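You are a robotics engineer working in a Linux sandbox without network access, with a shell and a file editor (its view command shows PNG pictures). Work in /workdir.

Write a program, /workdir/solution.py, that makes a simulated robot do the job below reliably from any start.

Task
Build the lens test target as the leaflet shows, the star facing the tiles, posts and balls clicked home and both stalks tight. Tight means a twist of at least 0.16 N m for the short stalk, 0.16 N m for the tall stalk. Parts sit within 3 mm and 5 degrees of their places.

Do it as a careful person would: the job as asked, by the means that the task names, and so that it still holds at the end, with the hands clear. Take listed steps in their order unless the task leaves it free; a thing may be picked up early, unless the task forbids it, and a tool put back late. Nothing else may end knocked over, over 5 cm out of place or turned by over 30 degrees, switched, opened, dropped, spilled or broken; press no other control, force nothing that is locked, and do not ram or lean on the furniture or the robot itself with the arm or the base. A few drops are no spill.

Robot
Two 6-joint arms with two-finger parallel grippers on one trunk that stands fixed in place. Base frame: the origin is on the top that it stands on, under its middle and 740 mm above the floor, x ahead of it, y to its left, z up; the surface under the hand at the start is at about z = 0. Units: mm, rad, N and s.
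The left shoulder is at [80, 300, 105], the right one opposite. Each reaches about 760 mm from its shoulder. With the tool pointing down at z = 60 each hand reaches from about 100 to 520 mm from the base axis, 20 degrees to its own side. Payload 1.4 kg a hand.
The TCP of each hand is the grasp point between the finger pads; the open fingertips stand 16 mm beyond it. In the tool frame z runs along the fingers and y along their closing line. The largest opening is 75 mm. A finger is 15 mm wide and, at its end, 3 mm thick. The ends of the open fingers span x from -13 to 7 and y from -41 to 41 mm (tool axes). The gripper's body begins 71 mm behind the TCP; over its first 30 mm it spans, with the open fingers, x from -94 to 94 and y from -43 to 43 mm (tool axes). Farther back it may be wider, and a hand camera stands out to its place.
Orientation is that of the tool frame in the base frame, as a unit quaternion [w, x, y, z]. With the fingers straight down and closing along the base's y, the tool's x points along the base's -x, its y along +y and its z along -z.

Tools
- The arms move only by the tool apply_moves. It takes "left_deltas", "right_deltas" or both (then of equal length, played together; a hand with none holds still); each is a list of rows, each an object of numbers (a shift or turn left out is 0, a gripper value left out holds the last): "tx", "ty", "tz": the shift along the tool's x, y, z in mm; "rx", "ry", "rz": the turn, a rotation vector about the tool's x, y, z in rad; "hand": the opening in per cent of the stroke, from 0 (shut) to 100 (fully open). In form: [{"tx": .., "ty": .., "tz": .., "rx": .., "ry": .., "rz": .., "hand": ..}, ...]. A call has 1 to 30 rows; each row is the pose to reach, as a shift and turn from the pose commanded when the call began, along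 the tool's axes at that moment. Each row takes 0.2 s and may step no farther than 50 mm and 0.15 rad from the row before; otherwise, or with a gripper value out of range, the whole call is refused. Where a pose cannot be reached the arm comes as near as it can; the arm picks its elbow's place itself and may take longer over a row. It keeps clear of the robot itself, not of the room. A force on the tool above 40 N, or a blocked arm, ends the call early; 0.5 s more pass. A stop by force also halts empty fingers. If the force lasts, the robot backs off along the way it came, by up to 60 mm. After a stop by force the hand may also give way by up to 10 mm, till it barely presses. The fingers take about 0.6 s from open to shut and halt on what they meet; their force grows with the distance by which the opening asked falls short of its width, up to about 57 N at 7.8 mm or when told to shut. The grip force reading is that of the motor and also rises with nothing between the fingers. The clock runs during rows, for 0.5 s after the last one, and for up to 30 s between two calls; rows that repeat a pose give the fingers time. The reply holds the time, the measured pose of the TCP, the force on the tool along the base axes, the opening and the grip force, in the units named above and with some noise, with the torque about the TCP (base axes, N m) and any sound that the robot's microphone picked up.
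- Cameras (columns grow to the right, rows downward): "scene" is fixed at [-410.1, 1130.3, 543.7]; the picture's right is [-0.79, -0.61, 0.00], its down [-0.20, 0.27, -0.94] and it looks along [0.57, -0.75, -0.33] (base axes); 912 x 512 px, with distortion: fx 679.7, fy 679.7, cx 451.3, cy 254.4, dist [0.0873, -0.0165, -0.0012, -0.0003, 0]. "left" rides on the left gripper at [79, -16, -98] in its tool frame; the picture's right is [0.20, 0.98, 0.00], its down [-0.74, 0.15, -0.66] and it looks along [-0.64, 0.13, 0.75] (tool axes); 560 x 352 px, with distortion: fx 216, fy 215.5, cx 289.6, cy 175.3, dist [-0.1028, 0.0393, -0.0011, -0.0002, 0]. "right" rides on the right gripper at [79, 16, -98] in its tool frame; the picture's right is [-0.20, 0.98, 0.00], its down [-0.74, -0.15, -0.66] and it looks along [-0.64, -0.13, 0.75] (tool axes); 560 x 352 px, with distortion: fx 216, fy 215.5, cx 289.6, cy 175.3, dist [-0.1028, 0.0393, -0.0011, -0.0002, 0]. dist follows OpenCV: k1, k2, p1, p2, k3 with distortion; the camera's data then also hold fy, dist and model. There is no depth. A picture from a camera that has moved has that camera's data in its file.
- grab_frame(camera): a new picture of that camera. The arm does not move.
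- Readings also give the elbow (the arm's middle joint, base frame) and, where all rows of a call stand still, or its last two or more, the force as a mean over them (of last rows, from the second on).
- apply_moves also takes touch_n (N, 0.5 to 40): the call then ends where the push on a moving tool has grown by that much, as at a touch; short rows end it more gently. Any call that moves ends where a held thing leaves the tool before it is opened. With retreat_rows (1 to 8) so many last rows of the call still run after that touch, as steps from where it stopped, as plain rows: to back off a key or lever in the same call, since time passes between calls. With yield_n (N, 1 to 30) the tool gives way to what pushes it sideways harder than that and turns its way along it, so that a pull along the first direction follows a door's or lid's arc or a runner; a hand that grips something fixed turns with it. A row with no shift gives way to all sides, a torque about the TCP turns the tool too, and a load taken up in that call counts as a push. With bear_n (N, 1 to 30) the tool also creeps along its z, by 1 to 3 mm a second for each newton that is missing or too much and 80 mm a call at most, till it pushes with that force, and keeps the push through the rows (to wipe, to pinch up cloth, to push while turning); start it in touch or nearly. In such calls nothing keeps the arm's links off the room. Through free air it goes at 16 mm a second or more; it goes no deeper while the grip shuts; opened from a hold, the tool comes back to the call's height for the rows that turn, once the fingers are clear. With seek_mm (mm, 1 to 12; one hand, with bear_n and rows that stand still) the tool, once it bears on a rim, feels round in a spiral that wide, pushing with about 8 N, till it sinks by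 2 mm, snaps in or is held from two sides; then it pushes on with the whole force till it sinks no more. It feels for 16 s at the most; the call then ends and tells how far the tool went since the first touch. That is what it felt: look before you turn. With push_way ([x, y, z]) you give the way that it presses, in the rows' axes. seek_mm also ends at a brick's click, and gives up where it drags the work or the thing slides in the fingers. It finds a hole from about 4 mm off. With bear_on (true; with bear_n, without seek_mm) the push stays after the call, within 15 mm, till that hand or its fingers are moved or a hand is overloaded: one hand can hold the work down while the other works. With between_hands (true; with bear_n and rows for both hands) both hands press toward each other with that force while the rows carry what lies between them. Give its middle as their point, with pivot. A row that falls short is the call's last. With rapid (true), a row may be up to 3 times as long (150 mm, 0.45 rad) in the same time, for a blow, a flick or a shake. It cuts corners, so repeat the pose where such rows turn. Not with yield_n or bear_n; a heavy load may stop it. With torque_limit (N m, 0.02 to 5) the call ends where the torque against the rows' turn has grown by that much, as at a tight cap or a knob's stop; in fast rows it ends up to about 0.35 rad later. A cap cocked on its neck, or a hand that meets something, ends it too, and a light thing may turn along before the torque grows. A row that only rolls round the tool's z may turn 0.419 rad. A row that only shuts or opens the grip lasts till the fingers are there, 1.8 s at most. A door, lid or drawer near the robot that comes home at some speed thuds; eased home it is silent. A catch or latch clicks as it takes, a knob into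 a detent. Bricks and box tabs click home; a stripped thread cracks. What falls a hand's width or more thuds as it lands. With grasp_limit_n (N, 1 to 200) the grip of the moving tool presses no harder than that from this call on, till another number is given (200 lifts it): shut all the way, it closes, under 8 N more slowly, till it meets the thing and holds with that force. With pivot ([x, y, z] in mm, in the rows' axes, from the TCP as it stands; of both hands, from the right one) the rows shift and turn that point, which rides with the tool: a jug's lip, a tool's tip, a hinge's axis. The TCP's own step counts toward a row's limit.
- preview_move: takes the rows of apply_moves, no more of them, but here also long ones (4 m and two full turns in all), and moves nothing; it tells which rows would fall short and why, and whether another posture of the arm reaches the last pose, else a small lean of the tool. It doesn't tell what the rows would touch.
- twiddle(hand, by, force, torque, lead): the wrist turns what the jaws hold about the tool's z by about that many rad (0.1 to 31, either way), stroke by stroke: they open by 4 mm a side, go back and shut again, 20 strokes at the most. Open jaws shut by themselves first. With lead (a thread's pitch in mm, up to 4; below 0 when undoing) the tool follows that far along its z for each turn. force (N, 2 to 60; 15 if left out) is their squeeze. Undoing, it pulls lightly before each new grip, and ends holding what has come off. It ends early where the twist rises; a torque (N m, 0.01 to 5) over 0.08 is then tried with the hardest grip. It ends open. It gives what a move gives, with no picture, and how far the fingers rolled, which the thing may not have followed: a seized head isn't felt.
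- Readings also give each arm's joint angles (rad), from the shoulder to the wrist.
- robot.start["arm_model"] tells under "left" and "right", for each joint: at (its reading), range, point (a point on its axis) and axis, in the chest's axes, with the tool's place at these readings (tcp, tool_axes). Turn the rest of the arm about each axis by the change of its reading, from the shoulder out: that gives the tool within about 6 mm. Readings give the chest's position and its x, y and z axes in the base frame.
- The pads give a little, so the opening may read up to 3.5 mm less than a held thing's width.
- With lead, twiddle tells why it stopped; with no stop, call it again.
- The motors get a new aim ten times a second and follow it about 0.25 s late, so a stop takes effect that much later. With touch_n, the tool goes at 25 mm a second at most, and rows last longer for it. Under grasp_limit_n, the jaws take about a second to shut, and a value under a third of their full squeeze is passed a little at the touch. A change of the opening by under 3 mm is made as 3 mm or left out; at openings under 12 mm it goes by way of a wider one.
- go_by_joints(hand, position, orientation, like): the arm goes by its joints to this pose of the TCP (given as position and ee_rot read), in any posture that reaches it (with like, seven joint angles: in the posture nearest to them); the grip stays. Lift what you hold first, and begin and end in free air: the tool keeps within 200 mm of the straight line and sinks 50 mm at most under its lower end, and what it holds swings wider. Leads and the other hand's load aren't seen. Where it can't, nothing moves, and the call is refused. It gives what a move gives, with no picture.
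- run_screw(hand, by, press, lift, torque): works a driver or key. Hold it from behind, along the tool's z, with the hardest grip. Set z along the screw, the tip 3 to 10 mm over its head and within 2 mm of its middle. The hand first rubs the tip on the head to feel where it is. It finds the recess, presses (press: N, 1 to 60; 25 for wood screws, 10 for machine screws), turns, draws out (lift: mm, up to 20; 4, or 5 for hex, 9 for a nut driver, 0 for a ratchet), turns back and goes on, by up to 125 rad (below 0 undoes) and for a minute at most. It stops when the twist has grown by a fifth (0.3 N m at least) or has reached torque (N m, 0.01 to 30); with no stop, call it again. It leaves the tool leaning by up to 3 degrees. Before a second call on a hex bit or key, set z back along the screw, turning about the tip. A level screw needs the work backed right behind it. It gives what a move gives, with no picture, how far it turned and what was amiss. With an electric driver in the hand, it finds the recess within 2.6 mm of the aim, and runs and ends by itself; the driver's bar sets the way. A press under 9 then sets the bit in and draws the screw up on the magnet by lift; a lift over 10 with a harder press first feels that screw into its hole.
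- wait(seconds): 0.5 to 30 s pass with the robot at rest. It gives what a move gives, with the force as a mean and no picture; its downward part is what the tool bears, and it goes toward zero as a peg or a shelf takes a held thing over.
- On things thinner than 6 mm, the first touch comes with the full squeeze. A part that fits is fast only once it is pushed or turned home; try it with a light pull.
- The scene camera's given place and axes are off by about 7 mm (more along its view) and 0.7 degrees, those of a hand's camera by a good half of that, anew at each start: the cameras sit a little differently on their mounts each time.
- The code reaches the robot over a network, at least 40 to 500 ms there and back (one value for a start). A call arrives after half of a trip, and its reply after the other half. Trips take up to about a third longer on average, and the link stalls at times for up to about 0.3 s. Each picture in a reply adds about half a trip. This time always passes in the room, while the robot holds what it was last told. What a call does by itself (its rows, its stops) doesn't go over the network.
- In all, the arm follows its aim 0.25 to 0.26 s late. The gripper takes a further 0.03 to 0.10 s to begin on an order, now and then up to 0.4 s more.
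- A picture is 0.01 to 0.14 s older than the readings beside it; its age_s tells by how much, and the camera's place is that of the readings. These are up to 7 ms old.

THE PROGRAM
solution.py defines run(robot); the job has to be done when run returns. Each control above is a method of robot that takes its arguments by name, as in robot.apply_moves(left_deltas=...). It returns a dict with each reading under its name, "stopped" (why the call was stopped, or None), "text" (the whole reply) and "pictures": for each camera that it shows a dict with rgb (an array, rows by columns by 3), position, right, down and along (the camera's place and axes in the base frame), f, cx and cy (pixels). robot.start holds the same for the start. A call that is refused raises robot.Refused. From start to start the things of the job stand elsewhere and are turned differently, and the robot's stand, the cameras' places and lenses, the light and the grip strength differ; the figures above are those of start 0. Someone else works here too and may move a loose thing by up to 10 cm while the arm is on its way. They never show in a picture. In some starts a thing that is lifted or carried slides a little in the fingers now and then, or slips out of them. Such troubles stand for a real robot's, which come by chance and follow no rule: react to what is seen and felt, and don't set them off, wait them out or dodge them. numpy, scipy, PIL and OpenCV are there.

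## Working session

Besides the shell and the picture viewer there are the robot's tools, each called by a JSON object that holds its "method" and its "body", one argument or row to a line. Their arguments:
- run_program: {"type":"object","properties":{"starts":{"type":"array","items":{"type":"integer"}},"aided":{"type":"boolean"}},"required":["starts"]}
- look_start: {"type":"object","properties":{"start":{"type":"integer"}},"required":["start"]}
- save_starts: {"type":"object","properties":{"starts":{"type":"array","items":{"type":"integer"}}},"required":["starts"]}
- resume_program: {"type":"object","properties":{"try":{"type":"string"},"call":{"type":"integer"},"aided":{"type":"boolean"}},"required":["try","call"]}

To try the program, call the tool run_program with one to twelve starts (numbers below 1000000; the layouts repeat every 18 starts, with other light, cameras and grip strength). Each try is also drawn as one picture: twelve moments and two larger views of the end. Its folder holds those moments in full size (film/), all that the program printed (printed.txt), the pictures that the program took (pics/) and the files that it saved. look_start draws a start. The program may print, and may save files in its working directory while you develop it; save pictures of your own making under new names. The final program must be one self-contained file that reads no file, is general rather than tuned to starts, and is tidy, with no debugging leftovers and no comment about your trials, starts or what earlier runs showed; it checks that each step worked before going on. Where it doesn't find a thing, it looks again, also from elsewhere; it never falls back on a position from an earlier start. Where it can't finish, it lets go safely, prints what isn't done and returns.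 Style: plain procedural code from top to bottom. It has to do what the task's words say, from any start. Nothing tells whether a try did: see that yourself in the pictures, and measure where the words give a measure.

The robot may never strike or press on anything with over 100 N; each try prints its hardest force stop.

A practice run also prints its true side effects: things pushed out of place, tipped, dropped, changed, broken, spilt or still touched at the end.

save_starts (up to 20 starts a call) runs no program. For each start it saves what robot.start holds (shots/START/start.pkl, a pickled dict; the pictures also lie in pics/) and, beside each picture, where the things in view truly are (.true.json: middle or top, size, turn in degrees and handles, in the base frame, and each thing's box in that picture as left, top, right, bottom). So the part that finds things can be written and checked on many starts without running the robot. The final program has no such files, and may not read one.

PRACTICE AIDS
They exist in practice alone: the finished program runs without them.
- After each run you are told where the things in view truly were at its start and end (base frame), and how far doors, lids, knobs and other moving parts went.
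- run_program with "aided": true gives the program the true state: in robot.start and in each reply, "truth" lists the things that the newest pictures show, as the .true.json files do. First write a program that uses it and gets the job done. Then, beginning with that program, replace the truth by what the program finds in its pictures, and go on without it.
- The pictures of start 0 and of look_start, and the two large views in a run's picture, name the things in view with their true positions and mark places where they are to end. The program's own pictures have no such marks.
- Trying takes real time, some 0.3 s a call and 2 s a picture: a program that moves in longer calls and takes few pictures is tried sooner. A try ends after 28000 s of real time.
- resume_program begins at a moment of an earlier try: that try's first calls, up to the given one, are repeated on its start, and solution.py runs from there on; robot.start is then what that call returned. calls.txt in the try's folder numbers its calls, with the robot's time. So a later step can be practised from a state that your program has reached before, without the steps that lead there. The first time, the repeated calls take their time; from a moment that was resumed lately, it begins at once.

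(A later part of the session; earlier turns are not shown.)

{"method": "run_program", "body": {
  "starts": [132,133,134,135,136,137,138,139,140,141,142,143]
}}

```text
start 132: the program ran to its end; ended at 1517 s after 864 calls; force stops 0; side effects: none; picture: runs/053_start132/film.png
truly, at the start (base frame, mm): target base middle [380.0, 30.0, 24.0], turned -90.0 degrees; white tile middle [364.0, 223.0, 17.0], turned -95.0 degrees; grey tile middle [252.0, 386.0, 17.0], turned -82.0 degrees; black tile middle [394.0, 370.0, 17.0], turned -167.0 degrees; teal tile middle [240.0, 240.0, 17.0], turned -98.0 degrees; purple tile middle [457.0, 217.0, 17.0], turned -83.0 degrees; yellow tile middle [184.0, 375.0, 14.0], turned -142.0 degrees; red tile middle [444.0, 368.0, 17.0], turned -47.0 degrees; green tile middle [481.0, 304.0, 17.0], turned -10.0 degrees; blue tile middle [499.0, 416.0, 17.0], turned -23.0 degrees; star chart middle [482.0, -240.0, 59.0], turned -90.0 degrees; orange rail middle [172.0, -29.0, 11.0], turned 101.0 degrees; focus ramp middle [361.0, -395.0, 42.0], turned 133.0 degrees; grooved post middle [420.0, -170.0, 74.0], turned -90.0 degrees; grooved post middle [420.0, -235.0, 74.0], turned -90.0 degrees; short stalk middle [339.0, -192.0, 18.0], turned -31.0 degrees
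truly, at the end (base frame, mm): target base middle [380.0, 30.0, 24.0], turned -90.0 degrees; white tile middle [398.0, 76.0, 30.0], turned 90.0 degrees; grey tile middle [398.0, 30.0, 30.0], turned -180.0 degrees; black tile middle [398.0, -15.0, 30.0], turned 90.0 degrees; teal tile middle [352.0, 77.0, 30.0], turned -90.0 degrees; purple tile middle [352.0, 30.0, 30.0], turned 0.0 degrees; yellow tile middle [352.0, -16.0, 30.0], turned 0.0 degrees; red tile middle [306.0, 76.0, 30.0], turned -90.0 degrees; green tile middle [306.0, 30.0, 30.0], turned -90.0 degrees; blue tile middle [306.0, -16.0, 30.0], turned 0.0 degrees; star chart middle [460.0, 30.0, 93.0], turned -90.0 degrees; orange rail middle [461.0, 30.0, 152.0], turned 90.0 degrees; focus ramp middle [345.0, -84.0, 55.0], turned -90.0 degrees; grooved post middle [460.0, 115.0, 94.0], turned -90.0 degrees; grooved post middle [460.0, -55.0, 94.0], turned -89.0 degrees; short stalk middle [312.0, 143.0, 55.0], turned 18.0 degrees
The short stalk took a twist of 0.36 N m.
The tall stalk took a twist of 0.46 N m.
The lens test target is built.

start 133: the program ran to its end; ended at 1712 s after 790 calls; force stops 0; side effects: none; picture: runs/053_start133/film.png
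truly, at the start (base frame, mm): target base middle [330.0, 80.0, 24.0], turned -90.0 degrees; white tile middle [161.0, 213.0, 17.0], turned -142.0 degrees; grey tile middle [270.0, 480.0, 17.0], turned 96.0 degrees; black tile middle [436.0, 349.0, 17.0], turned 162.0 degrees; teal tile middle [246.0, 265.0, 17.0], turned -151.0 degrees; purple tile middle [375.0, 285.0, 17.0], turned -100.0 degrees; yellow tile middle [204.0, 397.0, 17.0], turned 23.0 degrees; red tile middle [331.0, 442.0, 17.0], turned 179.0 degrees; green tile middle [344.0, 378.0, 17.0], turned 27.0 degrees; blue tile middle [300.0, 285.0, 17.0], turned -79.0 degrees; star chart middle [432.0, -190.0, 59.0], turned -90.0 degrees; orange rail middle [151.0, 69.0, 14.0], turned 126.0 degrees; focus ramp middle [266.0, -301.0, 42.0], turned -80.0 degrees; grooved post middle [370.0, -120.0, 74.0], turned -90.0 degrees; grooved post middle [370.0, -185.0, 74.0], turned -90.0 degrees; mirror ball middle [21.0, -131.0, 17.0], turned 163.0 degrees
truly, at the end (base frame, mm): target base middle [330.0, 80.0, 24.0], turned -90.0 degrees; white tile middle [348.0, 126.0, 30.0], turned 89.0 degrees; grey tile middle [348.0, 80.0, 30.0], turned 0.0 degrees; black tile middle [348.0, 34.0, 30.0], turned 0.0 degrees; teal tile middle [302.0, 126.0, 30.0], turned 180.0 degrees; purple tile middle [302.0, 80.0, 30.0], turned 180.0 degrees; yellow tile middle [302.0, 34.0, 30.0], turned 90.0 degrees; red tile middle [256.0, 126.0, 30.0], turned -180.0 degrees; green tile middle [256.0, 80.0, 30.0], turned -90.0 degrees; blue tile middle [256.0, 34.0, 30.0], turned -90.0 degrees; star chart middle [410.0, 79.0, 93.0], turned -90.0 degrees; orange rail middle [411.0, 81.0, 152.0], turned 90.0 degrees; focus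 ramp middle [295.0, -34.0, 55.0], turned -90.0 degrees; grooved post middle [410.0, 165.0, 94.0], turned -90.0 degrees; grooved post middle [410.0, -5.0, 94.0], turned -89.0 degrees; short stalk middle [262.0, 193.0, 55.0], turned -1.0 degrees
The short stalk took a twist of 0.32 N m.
The tall stalk took a twist of 0.55 N m.
The lens test target is built.

start 134: the program ran to its end; ended at 1620 s after 925 calls; force stops 0; side effects: none; picture: runs/053_start134/film.png
truly, at the start (base frame, mm): target base middle [330.0, -20.0, 24.0], turned -90.0 degrees; white tile middle [373.0, 383.0, 17.0], turned -55.0 degrees; grey tile middle [175.0, 256.0, 17.0], turned -117.0 degrees; black tile middle [474.0, 227.0, 14.0], turned -62.0 degrees; teal tile middle [381.0, 323.0, 17.0], turned -163.0 degrees; purple tile middle [393.0, 178.0, 17.0], turned 19.0 degrees; yellow tile middle [133.0, 304.0, 13.0], turned 98.0 degrees; red tile middle [286.0, 196.0, 17.0], turned 133.0 degrees; green tile middle [310.0, 377.0, 17.0], turned -118.0 degrees; blue tile middle [218.0, 165.0, 17.0], turned 122.0 degrees; star chart middle [432.0, -290.0, 59.0], turned -90.0 degrees; orange rail middle [132.0, -5.0, 13.0], turned 51.0 degrees; focus ramp middle [288.0, -420.0, 42.0], turned -143.0 degrees; grooved post middle [370.0, -220.0, 74.0], turned -90.0 degrees; grooved post middle [370.0, -285.0, 74.0], turned -90.0 degrees; short stalk middle [295.0, -220.0, 35.0], turned -90.0 degrees
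truly, at the end (base frame, mm): target base middle [329.0, -20.0, 24.0], turned -90.0 degrees; white tile middle [348.0, 26.0, 30.0], turned -90.0 degrees; grey tile middle [348.0, -20.0, 30.0], turned 90.0 degrees; black tile middle [347.0, -66.0, 30.0], turned 0.0 degrees; teal tile middle [301.0, 26.0, 30.0], turned 180.0 degrees; purple tile middle [302.0, -20.0, 30.0], turned 1.0 degrees; yellow tile middle [302.0, -66.0, 30.0], turned -89.0 degrees; red tile middle [255.0, 26.0, 30.0], turned 90.0 degrees; green tile middle [255.0, -20.0, 30.0], turned 90.0 degrees; blue tile middle [256.0, -67.0, 30.0], turned -180.0 degrees; star chart middle [410.0, -20.0, 93.0], turned -90.0 degrees; orange rail middle [410.0, -19.0, 152.0], turned 90.0 degrees; focus ramp middle [295.0, -134.0, 55.0], turned -90.0 degrees; grooved post middle [409.0, 65.0, 94.0], turned -89.0 degrees; grooved post middle [410.0, -105.0, 94.0], turned -89.0 degrees; short stalk middle [261.0, 93.0, 55.0], turned -42.0 degrees
While working on the yellow tile: no grip reaches the yellow tile.
While working on the yellow tile: no grip reaches the yellow tile.
The short stalk took a twist of 0.36 N m.
The tall stalk took a twist of 0.53 N m.
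While working on the grey ball: the grey ball is not where it was.
The lens test target is built.

start 135: the program ran to its end; ended at 1460 s after 914 calls; force stops 0; side effects: none; picture: runs/053_start135/film.png
truly, at the start (base frame, mm): target base middle [380.0, 30.0, 24.0], turned -90.0 degrees; white tile middle [422.0, 401.0, 17.0], turned 79.0 degrees; grey tile middle [263.0, 281.0, 17.0], turned -18.0 degrees; black tile middle [244.0, 186.0, 17.0], turned -158.0 degrees; teal tile middle [275.0, 235.0, 17.0], turned -86.0 degrees; purple tile middle [469.0, 240.0, 17.0], turned -108.0 degrees; yellow tile middle [185.0, 328.0, 14.0], turned -136.0 degrees; red tile middle [381.0, 355.0, 17.0], turned -180.0 degrees; green tile middle [383.0, 462.0, 14.0], turned 167.0 degrees; blue tile middle [352.0, 256.0, 17.0], turned -82.0 degrees; star chart middle [482.0, -240.0, 59.0], turned -90.0 degrees; orange rail middle [124.0, 64.0, 6.0], turned 91.0 degrees; focus ramp middle [321.0, -333.0, 42.0], turned -163.0 degrees; grooved post middle [420.0, -170.0, 74.0], turned -90.0 degrees; grooved post middle [420.0, -235.0, 74.0], turned -90.0 degrees; short stalk middle [345.0, -170.0, 35.0], turned -90.0 degrees
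truly, at the end (base frame, mm): target base middle [380.0, 30.0, 24.0], turned -90.0 degrees; grey tile middle [398.0, 30.0, 30.0], turned -180.0 degrees; black tile middle [398.0, -16.0, 30.0], turned -90.0 degrees; teal tile middle [352.0, 76.0, 30.0], turned -90.0 degrees; purple tile middle [352.0, 30.0, 30.0], turned -90.0 degrees; yellow tile middle [352.0, -16.0, 30.0], turned -179.0 degrees; red tile middle [306.0, 76.0, 30.0], turned 0.0 degrees; green tile middle [306.0, 30.0, 30.0], turned 91.0 degrees; blue tile middle [306.0, -16.0, 30.0], turned -89.0 degrees; star chart middle [460.0, 31.0, 93.0], turned -90.0 degrees; orange rail middle [460.0, 29.0, 152.0], turned 90.0 degrees; focus ramp middle [345.0, -84.0, 55.0], turned -90.0 degrees; grooved post middle [460.0, 115.0, 94.0], turned -90.0 degrees; grooved post middle [460.0, -55.0, 94.0], turned -90.0 degrees; short stalk middle [312.0, 143.0, 55.0], turned 55.0 degrees; mirror ball middle [312.0, 143.0, 96.0], turned 122.0 degrees
The short stalk took a twist of 0.44 N m.
The tall stalk took a twist of 0.35 N m.
The lens test target is built.

start 136: the program ran to its end; ended at 2701 s after 1233 calls; force stops 0; side effects: none; picture: runs/053_start136/film.png
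truly, at the start (base frame, mm): target base middle [380.0, -70.0, 24.0], turned -90.0 degrees; white tile middle [331.0, 130.0, 17.0], turned -67.0 degrees; grey tile middle [242.0, 269.0, 17.0], turned -178.0 degrees; black tile middle [223.0, 109.0, 17.0], turned 76.0 degrees; teal tile middle [401.0, 231.0, 17.0], turned -154.0 degrees; purple tile middle [462.0, 139.0, 17.0], turned -72.0 degrees; yellow tile middle [180.0, 171.0, 13.0], turned 161.0 degrees; red tile middle [347.0, 298.0, 17.0], turned 28.0 degrees; green tile middle [468.0, 327.0, 17.0], turned 111.0 degrees; blue tile middle [400.0, 304.0, 17.0], turned -55.0 degrees; star chart middle [482.0, -340.0, 59.0], turned -90.0 degrees; orange rail middle [165.0, -56.0, 11.0], turned -116.0 degrees; focus ramp middle [348.0, -408.0, 42.0], turned 75.0 degrees; grooved post middle [420.0, -270.0, 74.0], turned -90.0 degrees; grooved post middle [420.0, -335.0, 74.0], turned -90.0 degrees; short stalk middle [332.0, -254.0, 18.0], turned -51.0 degrees
truly, at the end (base frame, mm): target base middle [380.0, -70.0, 24.0], turned -90.0 degrees; white tile middle [399.0, -23.0, 30.0], turned -90.0 degrees; grey tile middle [398.0, -69.0, 30.0], turned -180.0 degrees; black tile middle [398.0, -115.0, 30.0], turned 90.0 degrees; teal tile middle [352.0, -24.0, 30.0], turned 179.0 degrees; purple tile middle [352.0, -70.0, 30.0], turned -90.0 degrees; yellow tile middle [352.0, -116.0, 30.0], turned 91.0 degrees; red tile middle [307.0, -23.0, 30.0], turned 0.0 degrees; green tile middle [307.0, -70.0, 30.0], turned 90.0 degrees; blue tile middle [306.0, -115.0, 30.0], turned 180.0 degrees; star chart middle [460.0, -70.0, 93.0], turned -90.0 degrees; orange rail middle [460.0, -69.0, 152.0], turned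 -90.0 degrees; focus ramp middle [345.0, -184.0, 55.0], turned -90.0 degrees; grooved post middle [460.0, 15.0, 94.0], turned -89.0 degrees; grooved post middle [460.0, -155.0, 94.0], turned -90.0 degrees; short stalk middle [312.0, 43.0, 55.0], turned 151.0 degrees
While working on the short stalk: the short stalk is not where it was.
While working on the short stalk: the fingers did not get the short stalk.
While working on the short stalk: no grip reaches the short stalk.
While working on the short stalk: no grip reaches the short stalk.
While working on the short stalk: the fingers did not get the short stalk.
The short stalk took a twist of 0.37 N m.
The tall stalk took a twist of 0.47 N m.
While working on the mirror ball: the mirror ball does not click home.
The lens test target is built.

start 137: the program ran to its end; ended at 1745 s after 915 calls; force stops 0; side effects: none; picture: runs/053_start137/film.png
truly, at the start (base frame, mm): target base middle [380.0, 130.0, 24.0], turned -90.0 degrees; white tile middle [442.0, 462.0, 17.0], turned 87.0 degrees; grey tile middle [265.0, 516.0, 17.0], turned -72.0 degrees; black tile middle [465.0, 537.0, 17.0], turned -89.0 degrees; teal tile middle [364.0, 428.0, 17.0], turned 29.0 degrees; purple tile middle [413.0, 325.0, 17.0], turned -72.0 degrees; yellow tile middle [206.0, 516.0, 17.0], turned 22.0 degrees; red tile middle [357.0, 539.0, 17.0], turned -153.0 degrees; green tile middle [507.0, 390.0, 17.0], turned -65.0 degrees; blue tile middle [187.0, 261.0, 14.0], turned 90.0 degrees; star chart middle [482.0, -140.0, 59.0], turned -90.0 degrees; orange rail middle [106.0, 78.0, 6.0], turned -83.0 degrees; focus ramp middle [310.0, -228.0, 42.0], turned -89.0 degrees; grooved post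 middle [420.0, -70.0, 74.0], turned -90.0 degrees; grooved post middle [420.0, -135.0, 74.0], turned -90.0 degrees; short stalk middle [334.0, -111.0, 18.0], turned -113.0 degrees
truly, at the end (base frame, mm): target base middle [380.0, 130.0, 24.0], turned -90.0 degrees; white tile middle [398.0, 176.0, 30.0], turned 0.0 degrees; grey tile middle [398.0, 130.0, 30.0], turned -180.0 degrees; black tile middle [398.0, 84.0, 30.0], turned -90.0 degrees; teal tile middle [352.0, 176.0, 30.0], turned -180.0 degrees; purple tile middle [352.0, 130.0, 30.0], turned -90.0 degrees; yellow tile middle [352.0, 84.0, 30.0], turned -90.0 degrees; red tile middle [306.0, 176.0, 30.0], turned 0.0 degrees; green tile middle [306.0, 130.0, 30.0], turned -179.0 degrees; blue tile middle [306.0, 83.0, 30.0], turned -90.0 degrees; star chart middle [460.0, 131.0, 93.0], turned -90.0 degrees; orange rail middle [460.0, 131.0, 152.0], turned 90.0 degrees; focus ramp middle [345.0, 16.0, 55.0], turned -90.0 degrees; grooved post middle [460.0, 215.0, 94.0], turned -89.0 degrees; grooved post middle [460.0, 45.0, 94.0], turned -90.0 degrees; short stalk middle [312.0, 243.0, 55.0], turned 7.0 degrees
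While working on the short stalk: the fingers did not get the short stalk.
The short stalk took a twist of 0.32 N m.
The tall stalk took a twist of 0.32 N m.
While working on the mirror ball: the mirror ball is not where it was.
The lens test target is built.

start 138: the program ran to its end; ended at 1410 s after 803 calls; force stops 0; side effects: none; picture: runs/053_start138/film.png
truly, at the start (base frame, mm): target base middle [380.0, 30.0, 24.0], turned -90.0 degrees; white tile middle [483.0, 391.0, 17.0], turned 176.0 degrees; grey tile middle [285.0, 307.0, 17.0], turned -24.0 degrees; black tile middle [426.0, 442.0, 17.0], turned -124.0 degrees; teal tile middle [440.0, 293.0, 17.0], turned 110.0 degrees; purple tile middle [471.0, 240.0, 17.0], turned -116.0 degrees; yellow tile middle [219.0, 268.0, 17.0], turned -85.0 degrees; red tile middle [425.0, 370.0, 17.0], turned -111.0 degrees; green tile middle [189.0, 167.0, 15.0], turned 120.0 degrees; blue tile middle [357.0, 426.0, 17.0], turned -171.0 degrees; star chart middle [482.0, -240.0, 59.0], turned -90.0 degrees; orange rail middle [196.0, -23.0, 14.0], turned 79.0 degrees; focus ramp middle [381.0, -392.0, 42.0], turned -152.0 degrees; grooved post middle [420.0, -170.0, 74.0], turned -90.0 degrees; grooved post middle [420.0, -235.0, 74.0], turned -90.0 degrees; short stalk middle [331.0, -293.0, 18.0], turned -74.0 degrees
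truly, at the end (base frame, mm): target base middle [380.0, 30.0, 24.0], turned -90.0 degrees; white tile middle [398.0, 76.0, 30.0], turned 180.0 degrees; grey tile middle [398.0, 30.0, 30.0], turned -90.0 degrees; black tile middle [398.0, -16.0, 30.0], turned 180.0 degrees; teal tile middle [353.0, 77.0, 30.0], turned 90.0 degrees; purple tile middle [353.0, 30.0, 30.0], turned -90.0 degrees; yellow tile middle [352.0, -16.0, 30.0], turned 0.0 degrees; red tile middle [307.0, 76.0, 30.0], turned 90.0 degrees; green tile middle [307.0, 30.0, 30.0], turned -1.0 degrees; blue tile middle [306.0, -16.0, 30.0], turned -90.0 degrees; star chart middle [460.0, 29.0, 93.0], turned -90.0 degrees; orange rail middle [460.0, 29.0, 152.0], turned 90.0 degrees; focus ramp middle [345.0, -84.0, 55.0], turned -90.0 degrees; grooved post middle [461.0, 115.0, 94.0], turned -90.0 degrees; grooved post middle [460.0, -55.0, 94.0], turned -90.0 degrees; short stalk middle [313.0, 143.0, 55.0], turned 36.0 degrees
The short stalk took a twist of 0.39 N m.
The tall stalk took a twist of 0.39 N m.
The lens test target is built.

start 139: the program ran to its end; ended at 1783 s after 919 calls; force stops 0; side effects: none; picture: runs/053_start139/film.png
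truly, at the start (base frame, mm): target base middle [373.0, 16.0, 24.0], turned -90.0 degrees; white tile middle [460.0, 386.0, 17.0], turned 23.0 degrees; grey tile middle [224.0, 314.0, 17.0], turned 49.0 degrees; black tile middle [357.0, 403.0, 17.0], turned -135.0 degrees; teal tile middle [235.0, 225.0, 17.0], turned -58.0 degrees; purple tile middle [388.0, 215.0, 17.0], turned 171.0 degrees; yellow tile middle [245.0, 403.0, 17.0], turned -62.0 degrees; red tile middle [438.0, 447.0, 13.0], turned 0.0 degrees; green tile middle [472.0, 282.0, 17.0], turned 20.0 degrees; blue tile middle [493.0, 328.0, 17.0], turned 6.0 degrees; star chart middle [476.0, -254.0, 59.0], turned -90.0 degrees; orange rail middle [187.0, -23.0, 14.0], turned -72.0 degrees; focus ramp middle [343.0, -345.0, 42.0], turned 32.0 degrees; grooved post middle [413.0, -184.0, 74.0], turned -90.0 degrees; grooved post middle [414.0, -249.0, 74.0], turned -90.0 degrees; short stalk middle [314.0, -193.0, 18.0], turned -57.0 degrees
truly, at the end (base frame, mm): target base middle [374.0, 16.0, 24.0], turned -90.0 degrees; white tile middle [391.0, 63.0, 30.0], turned 0.0 degrees; grey tile middle [391.0, 16.0, 30.0], turned 1.0 degrees; black tile middle [392.0, -29.0, 30.0], turned -180.0 degrees; teal tile middle [345.0, 62.0, 30.0], turned 180.0 degrees; purple tile middle [346.0, 16.0, 30.0], turned 180.0 degrees; yellow tile middle [345.0, -30.0, 30.0], turned -180.0 degrees; red tile middle [300.0, 62.0, 30.0], turned -180.0 degrees; green tile middle [299.0, 16.0, 30.0], turned -90.0 degrees; blue tile middle [300.0, -30.0, 30.0], turned 0.0 degrees; star chart middle [454.0, 17.0, 93.0], turned -90.0 degrees; orange rail middle [454.0, 16.0, 152.0], turned -90.0 degrees; focus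 ramp middle [338.0, -98.0, 55.0], turned -90.0 degrees; grooved post middle [453.0, 101.0, 94.0], turned -89.0 degrees; grooved post middle [454.0, -69.0, 94.0], turned -89.0 degrees; short stalk middle [305.0, 129.0, 55.0], turned -19.0 degrees
While working on the yellow tile: the yellow tile is not where it was.
The short stalk took a twist of 0.32 N m.
The tall stalk took a twist of 0.57 N m.
The lens test target is built.

start 140: the program ran to its end; ended at 1722 s after 918 calls; force stops 0; side effects: none; picture: runs/053_start140/film.png
truly, at the start (base frame, mm): target base middle [380.0, 30.0, 24.0], turned -90.0 degrees; white tile middle [527.0, 349.0, 14.0], turned -166.0 degrees; grey tile middle [287.0, 307.0, 17.0], turned -137.0 degrees; black tile middle [359.0, 233.0, 17.0], turned -103.0 degrees; teal tile middle [199.0, 199.0, 17.0], turned 32.0 degrees; purple tile middle [425.0, 222.0, 17.0], turned 171.0 degrees; yellow tile middle [190.0, 424.0, 16.0], turned -44.0 degrees; red tile middle [475.0, 306.0, 17.0], turned 103.0 degrees; green tile middle [395.0, 283.0, 17.0], turned -165.0 degrees; blue tile middle [399.0, 464.0, 13.0], turned -171.0 degrees; star chart middle [482.0, -240.0, 59.0], turned -90.0 degrees; orange rail middle [151.0, 17.0, 11.0], turned -62.0 degrees; focus ramp middle [342.0, -369.0, 42.0], turned 67.0 degrees; grooved post middle [420.0, -170.0, 74.0], turned -90.0 degrees; grooved post middle [420.0, -235.0, 74.0], turned -90.0 degrees; short stalk middle [345.0, -170.0, 35.0], turned -90.0 degrees
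truly, at the end (base frame, mm): target base middle [380.0, 30.0, 24.0], turned -90.0 degrees; white tile middle [398.0, 76.0, 30.0], turned 90.0 degrees; grey tile middle [398.0, 30.0, 30.0], turned 180.0 degrees; black tile middle [399.0, -16.0, 30.0], turned -90.0 degrees; teal tile middle [353.0, 76.0, 30.0], turned 90.0 degrees; purple tile middle [352.0, 30.0, 30.0], turned -90.0 degrees; yellow tile middle [352.0, -16.0, 30.0], turned -179.0 degrees; red tile middle [306.0, 76.0, 30.0], turned -90.0 degrees; green tile middle [306.0, 30.0, 30.0], turned -180.0 degrees; blue tile middle [307.0, -16.0, 30.0], turned 90.0 degrees; star chart middle [461.0, 29.0, 93.0], turned -90.0 degrees; orange rail middle [460.0, 29.0, 152.0], turned -90.0 degrees; focus ramp middle [345.0, -84.0, 55.0], turned -90.0 degrees; grooved post middle [460.0, 115.0, 94.0], turned -89.0 degrees; grooved post middle [460.0, -55.0, 94.0], turned -90.0 degrees; short stalk middle [312.0, 143.0, 55.0], turned -60.0 degrees
The short stalk took a twist of 0.36 N m.
The tall stalk took a twist of 0.35 N m.
The lens test target is built.

start 141: the program ran to its end; ended at 1685 s after 841 calls; force stops 0; side effects: none; picture: runs/053_start141/film.png
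truly, at the start (base frame, mm): target base middle [380.0, 80.0, 24.0], turned -90.0 degrees; white tile middle [461.0, 505.0, 15.0], turned -39.0 degrees; grey tile middle [241.0, 461.0, 17.0], turned 171.0 degrees; black tile middle [374.0, 265.0, 17.0], turned 31.0 degrees; teal tile middle [410.0, 343.0, 17.0], turned 53.0 degrees; purple tile middle [445.0, 268.0, 17.0], turned -112.0 degrees; yellow tile middle [191.0, 339.0, 16.0], turned -35.0 degrees; red tile middle [282.0, 266.0, 17.0], turned 145.0 degrees; green tile middle [512.0, 330.0, 17.0], turned -49.0 degrees; blue tile middle [481.0, 428.0, 17.0], turned 118.0 degrees; star chart middle [482.0, -190.0, 59.0], turned -90.0 degrees; orange rail middle [162.0, 57.0, 6.0], turned 83.0 degrees; focus ramp middle [314.0, -349.0, 42.0], turned -20.0 degrees; grooved post middle [420.0, -120.0, 74.0], turned -90.0 degrees; grooved post middle [420.0, -185.0, 74.0], turned -90.0 degrees; short stalk middle [345.0, -120.0, 35.0], turned -90.0 degrees
truly, at the end (base frame, mm): target base middle [381.0, 80.0, 24.0], turned -90.0 degrees; white tile middle [398.0, 126.0, 30.0], turned 180.0 degrees; grey tile middle [399.0, 80.0, 30.0], turned 90.0 degrees; black tile middle [398.0, 34.0, 30.0], turned 0.0 degrees; teal tile middle [352.0, 126.0, 30.0], turned 0.0 degrees; purple tile middle [353.0, 80.0, 30.0], turned -90.0 degrees; yellow tile middle [352.0, 34.0, 30.0], turned 90.0 degrees; red tile middle [307.0, 126.0, 30.0], turned 0.0 degrees; green tile middle [306.0, 81.0, 30.0], turned -90.0 degrees; blue tile middle [307.0, 34.0, 30.0], turned 0.0 degrees; star chart middle [461.0, 79.0, 93.0], turned -90.0 degrees; orange rail middle [461.0, 79.0, 152.0], turned 90.0 degrees; focus ramp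 middle [345.0, -34.0, 55.0], turned -90.0 degrees; grooved post middle [461.0, 165.0, 94.0], turned -90.0 degrees; grooved post middle [460.0, -5.0, 94.0], turned -91.0 degrees; short stalk middle [313.0, 193.0, 55.0], turned -109.0 degrees
The short stalk took a twist of 0.34 N m.
The tall stalk took a twist of 0.35 N m.
The lens test target is built.

start 142: the program ran to its end; ended at 1527 s after 783 calls; force stops 0; side effects: none; picture: runs/053_start142/film.png
truly, at the start (base frame, mm): target base middle [380.0, -70.0, 24.0], turned -90.0 degrees; white tile middle [470.0, 156.0, 17.0], turned -89.0 degrees; grey tile middle [125.0, 182.0, 9.0], turned 172.0 degrees; black tile middle [397.0, 345.0, 17.0], turned 143.0 degrees; purple tile middle [377.0, 146.0, 17.0], turned 56.0 degrees; yellow tile middle [257.0, 251.0, 17.0], turned -24.0 degrees; red tile middle [182.0, 116.0, 13.0], turned -76.0 degrees; green tile middle [526.0, 180.0, 14.0], turned -65.0 degrees; blue tile middle [496.0, 309.0, 17.0], turned -109.0 degrees; star chart middle [482.0, -340.0, 59.0], turned -90.0 degrees; orange rail middle [250.0, -79.0, 14.0], turned 86.0 degrees; focus ramp middle [336.0, -322.0, 42.0], turned -70.0 degrees; grooved post middle [420.0, -270.0, 74.0], turned -90.0 degrees; grooved post middle [420.0, -335.0, 74.0], turned -90.0 degrees; short stalk middle [413.0, -527.0, 10.0], turned 143.0 degrees; mirror ball middle [226.0, -211.0, 25.0], turned -5.0 degrees
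truly, at the end (base frame, mm): target base middle [380.0, -70.0, 24.0], turned -90.0 degrees; white tile middle [398.0, -24.0, 30.0], turned 180.0 degrees; grey tile middle [398.0, -70.0, 30.0], turned 89.0 degrees; black tile middle [398.0, -115.0, 30.0], turned 90.0 degrees; teal tile middle [352.0, -24.0, 30.0], turned 179.0 degrees; purple tile middle [353.0, -70.0, 30.0], turned 0.0 degrees; yellow tile middle [352.0, -116.0, 30.0], turned -91.0 degrees; red tile middle [306.0, -23.0, 30.0], turned 0.0 degrees; green tile middle [307.0, -70.0, 30.0], turned -90.0 degrees; blue tile middle [306.0, -116.0, 30.0], turned 91.0 degrees; star chart middle [460.0, -69.0, 93.0], turned -90.0 degrees; orange rail middle [461.0, -69.0, 152.0], turned 90.0 degrees; focus ramp middle [345.0, -184.0, 55.0], turned -90.0 degrees; grooved post middle [460.0, 15.0, 94.0], turned -89.0 degrees; grooved post middle [460.0, -155.0, 94.0], turned -90.0 degrees; mirror ball middle [312.0, 43.0, 96.0], turned 85.0 degrees
While working on the white tile: the white tile is not where it was.
The short stalk took a twist of 0.38 N m.
The tall stalk took a twist of 0.35 N m.
The lens test target is built.

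start 143: the program ran to its end; ended at 1497 s after 828 calls; force stops 0; side effects: none; picture: runs/053_start143/film.png
truly, at the start (base frame, mm): target base middle [380.0, 80.0, 24.0], turned -90.0 degrees; white tile middle [494.0, 344.0, 17.0], turned 63.0 degrees; black tile middle [408.0, 375.0, 17.0], turned -140.0 degrees; teal tile middle [303.0, 266.0, 17.0], turned -169.0 degrees; purple tile middle [406.0, 280.0, 17.0], turned 10.0 degrees; yellow tile middle [306.0, 463.0, 17.0], turned -83.0 degrees; red tile middle [485.0, 436.0, 17.0], turned -166.0 degrees; green tile middle [456.0, 487.0, 17.0], turned -44.0 degrees; blue tile middle [401.0, 472.0, 17.0], turned -85.0 degrees; star chart middle [482.0, -190.0, 59.0], turned -90.0 degrees; orange rail middle [171.0, 145.0, 12.0], turned -129.0 degrees; focus ramp middle [341.0, -362.0, 40.0], turned 37.0 degrees; grooved post middle [420.0, -120.0, 74.0], turned -90.0 degrees; grooved post middle [420.0, -185.0, 74.0], turned -90.0 degrees; short stalk middle [323.0, -272.0, 18.0], turned -47.0 degrees; mirror ball middle [249.0, -272.0, 25.0], turned 40.0 degrees
truly, at the end (base frame, mm): target base middle [380.0, 80.0, 24.0], turned -90.0 degrees; white tile middle [398.0, 126.0, 30.0], turned -90.0 degrees; grey tile middle [398.0, 80.0, 30.0], turned 90.0 degrees; black tile middle [398.0, 34.0, 30.0], turned -180.0 degrees; teal tile middle [352.0, 126.0, 30.0], turned 90.0 degrees; purple tile middle [352.0, 80.0, 30.0], turned -90.0 degrees; yellow tile middle [352.0, 35.0, 30.0], turned 180.0 degrees; red tile middle [306.0, 127.0, 30.0], turned 90.0 degrees; green tile middle [306.0, 80.0, 30.0], turned -180.0 degrees; blue tile middle [306.0, 34.0, 30.0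], turned -90.0 degrees; star chart middle [460.0, 79.0, 93.0], turned -90.0 degrees; orange rail middle [460.0, 80.0, 152.0], turned -90.0 degrees; focus ramp middle [345.0, -34.0, 55.0], turned -90.0 degrees; grooved post middle [460.0, 165.0, 94.0], turned -90.0 degrees; grooved post middle [460.0, -5.0, 94.0], turned -90.0 degrees; short stalk middle [312.0, 193.0, 55.0], turned -5.0 degrees
While working on the ramp: the ramp lies a little aside.
While working on the short stalk: the short stalk slipped out of the fingers.
The short stalk took a twist of 0.47 N m.
The tall stalk took a twist of 0.33 N m.
The lens test target is built.
```

```bash
cd /workdir/dev; export OMP_NUM_THREADS=1; cat endv.py; python3 endv.py '053_start13[2-7]' && cp /tmp/a.png /tmp/e1.png; python3 endv.py '053_start13[89]' '053_start14[0-3]' && cp /tmp/a.png /tmp/e2.png; ls ../runs/053_start136/film
```

```text
import sys,glob,cv2,numpy as np
rows=[]
for r in sys.argv[1:]:
    for d in sorted(glob.glob(f'/workdir/runs/{r}*/')):
        fs=sorted(glob.glob(d+'pics/*.png')+glob.glob(d+'pics/*.jpg'),key=lambda f:int(f.split('/')[-1].split('_')[0]))
        fs=[f for f in fs if 'scene' not in f][-4:]
        ims=[cv2.resize(cv2.imread(f)[20:250,110:450],None,fx=1.15,fy=1.15) for f in fs]
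        im=np.hstack(ims);cv2.putText(im,d.split('/')[-2],(3,14),0,0.5,(0,255,255),1);rows.append(im)
cv2.imwrite('/tmp/a.png',np.vstack(rows))
00_0s.png
01_57s.png
02_144s.png
03_248s.png
04_382s.png
05_588s.png
06_947s.png
07_1169s.png
08_1443s.png
09_1780s.png
10_2225s.png
11_2701s.png
```

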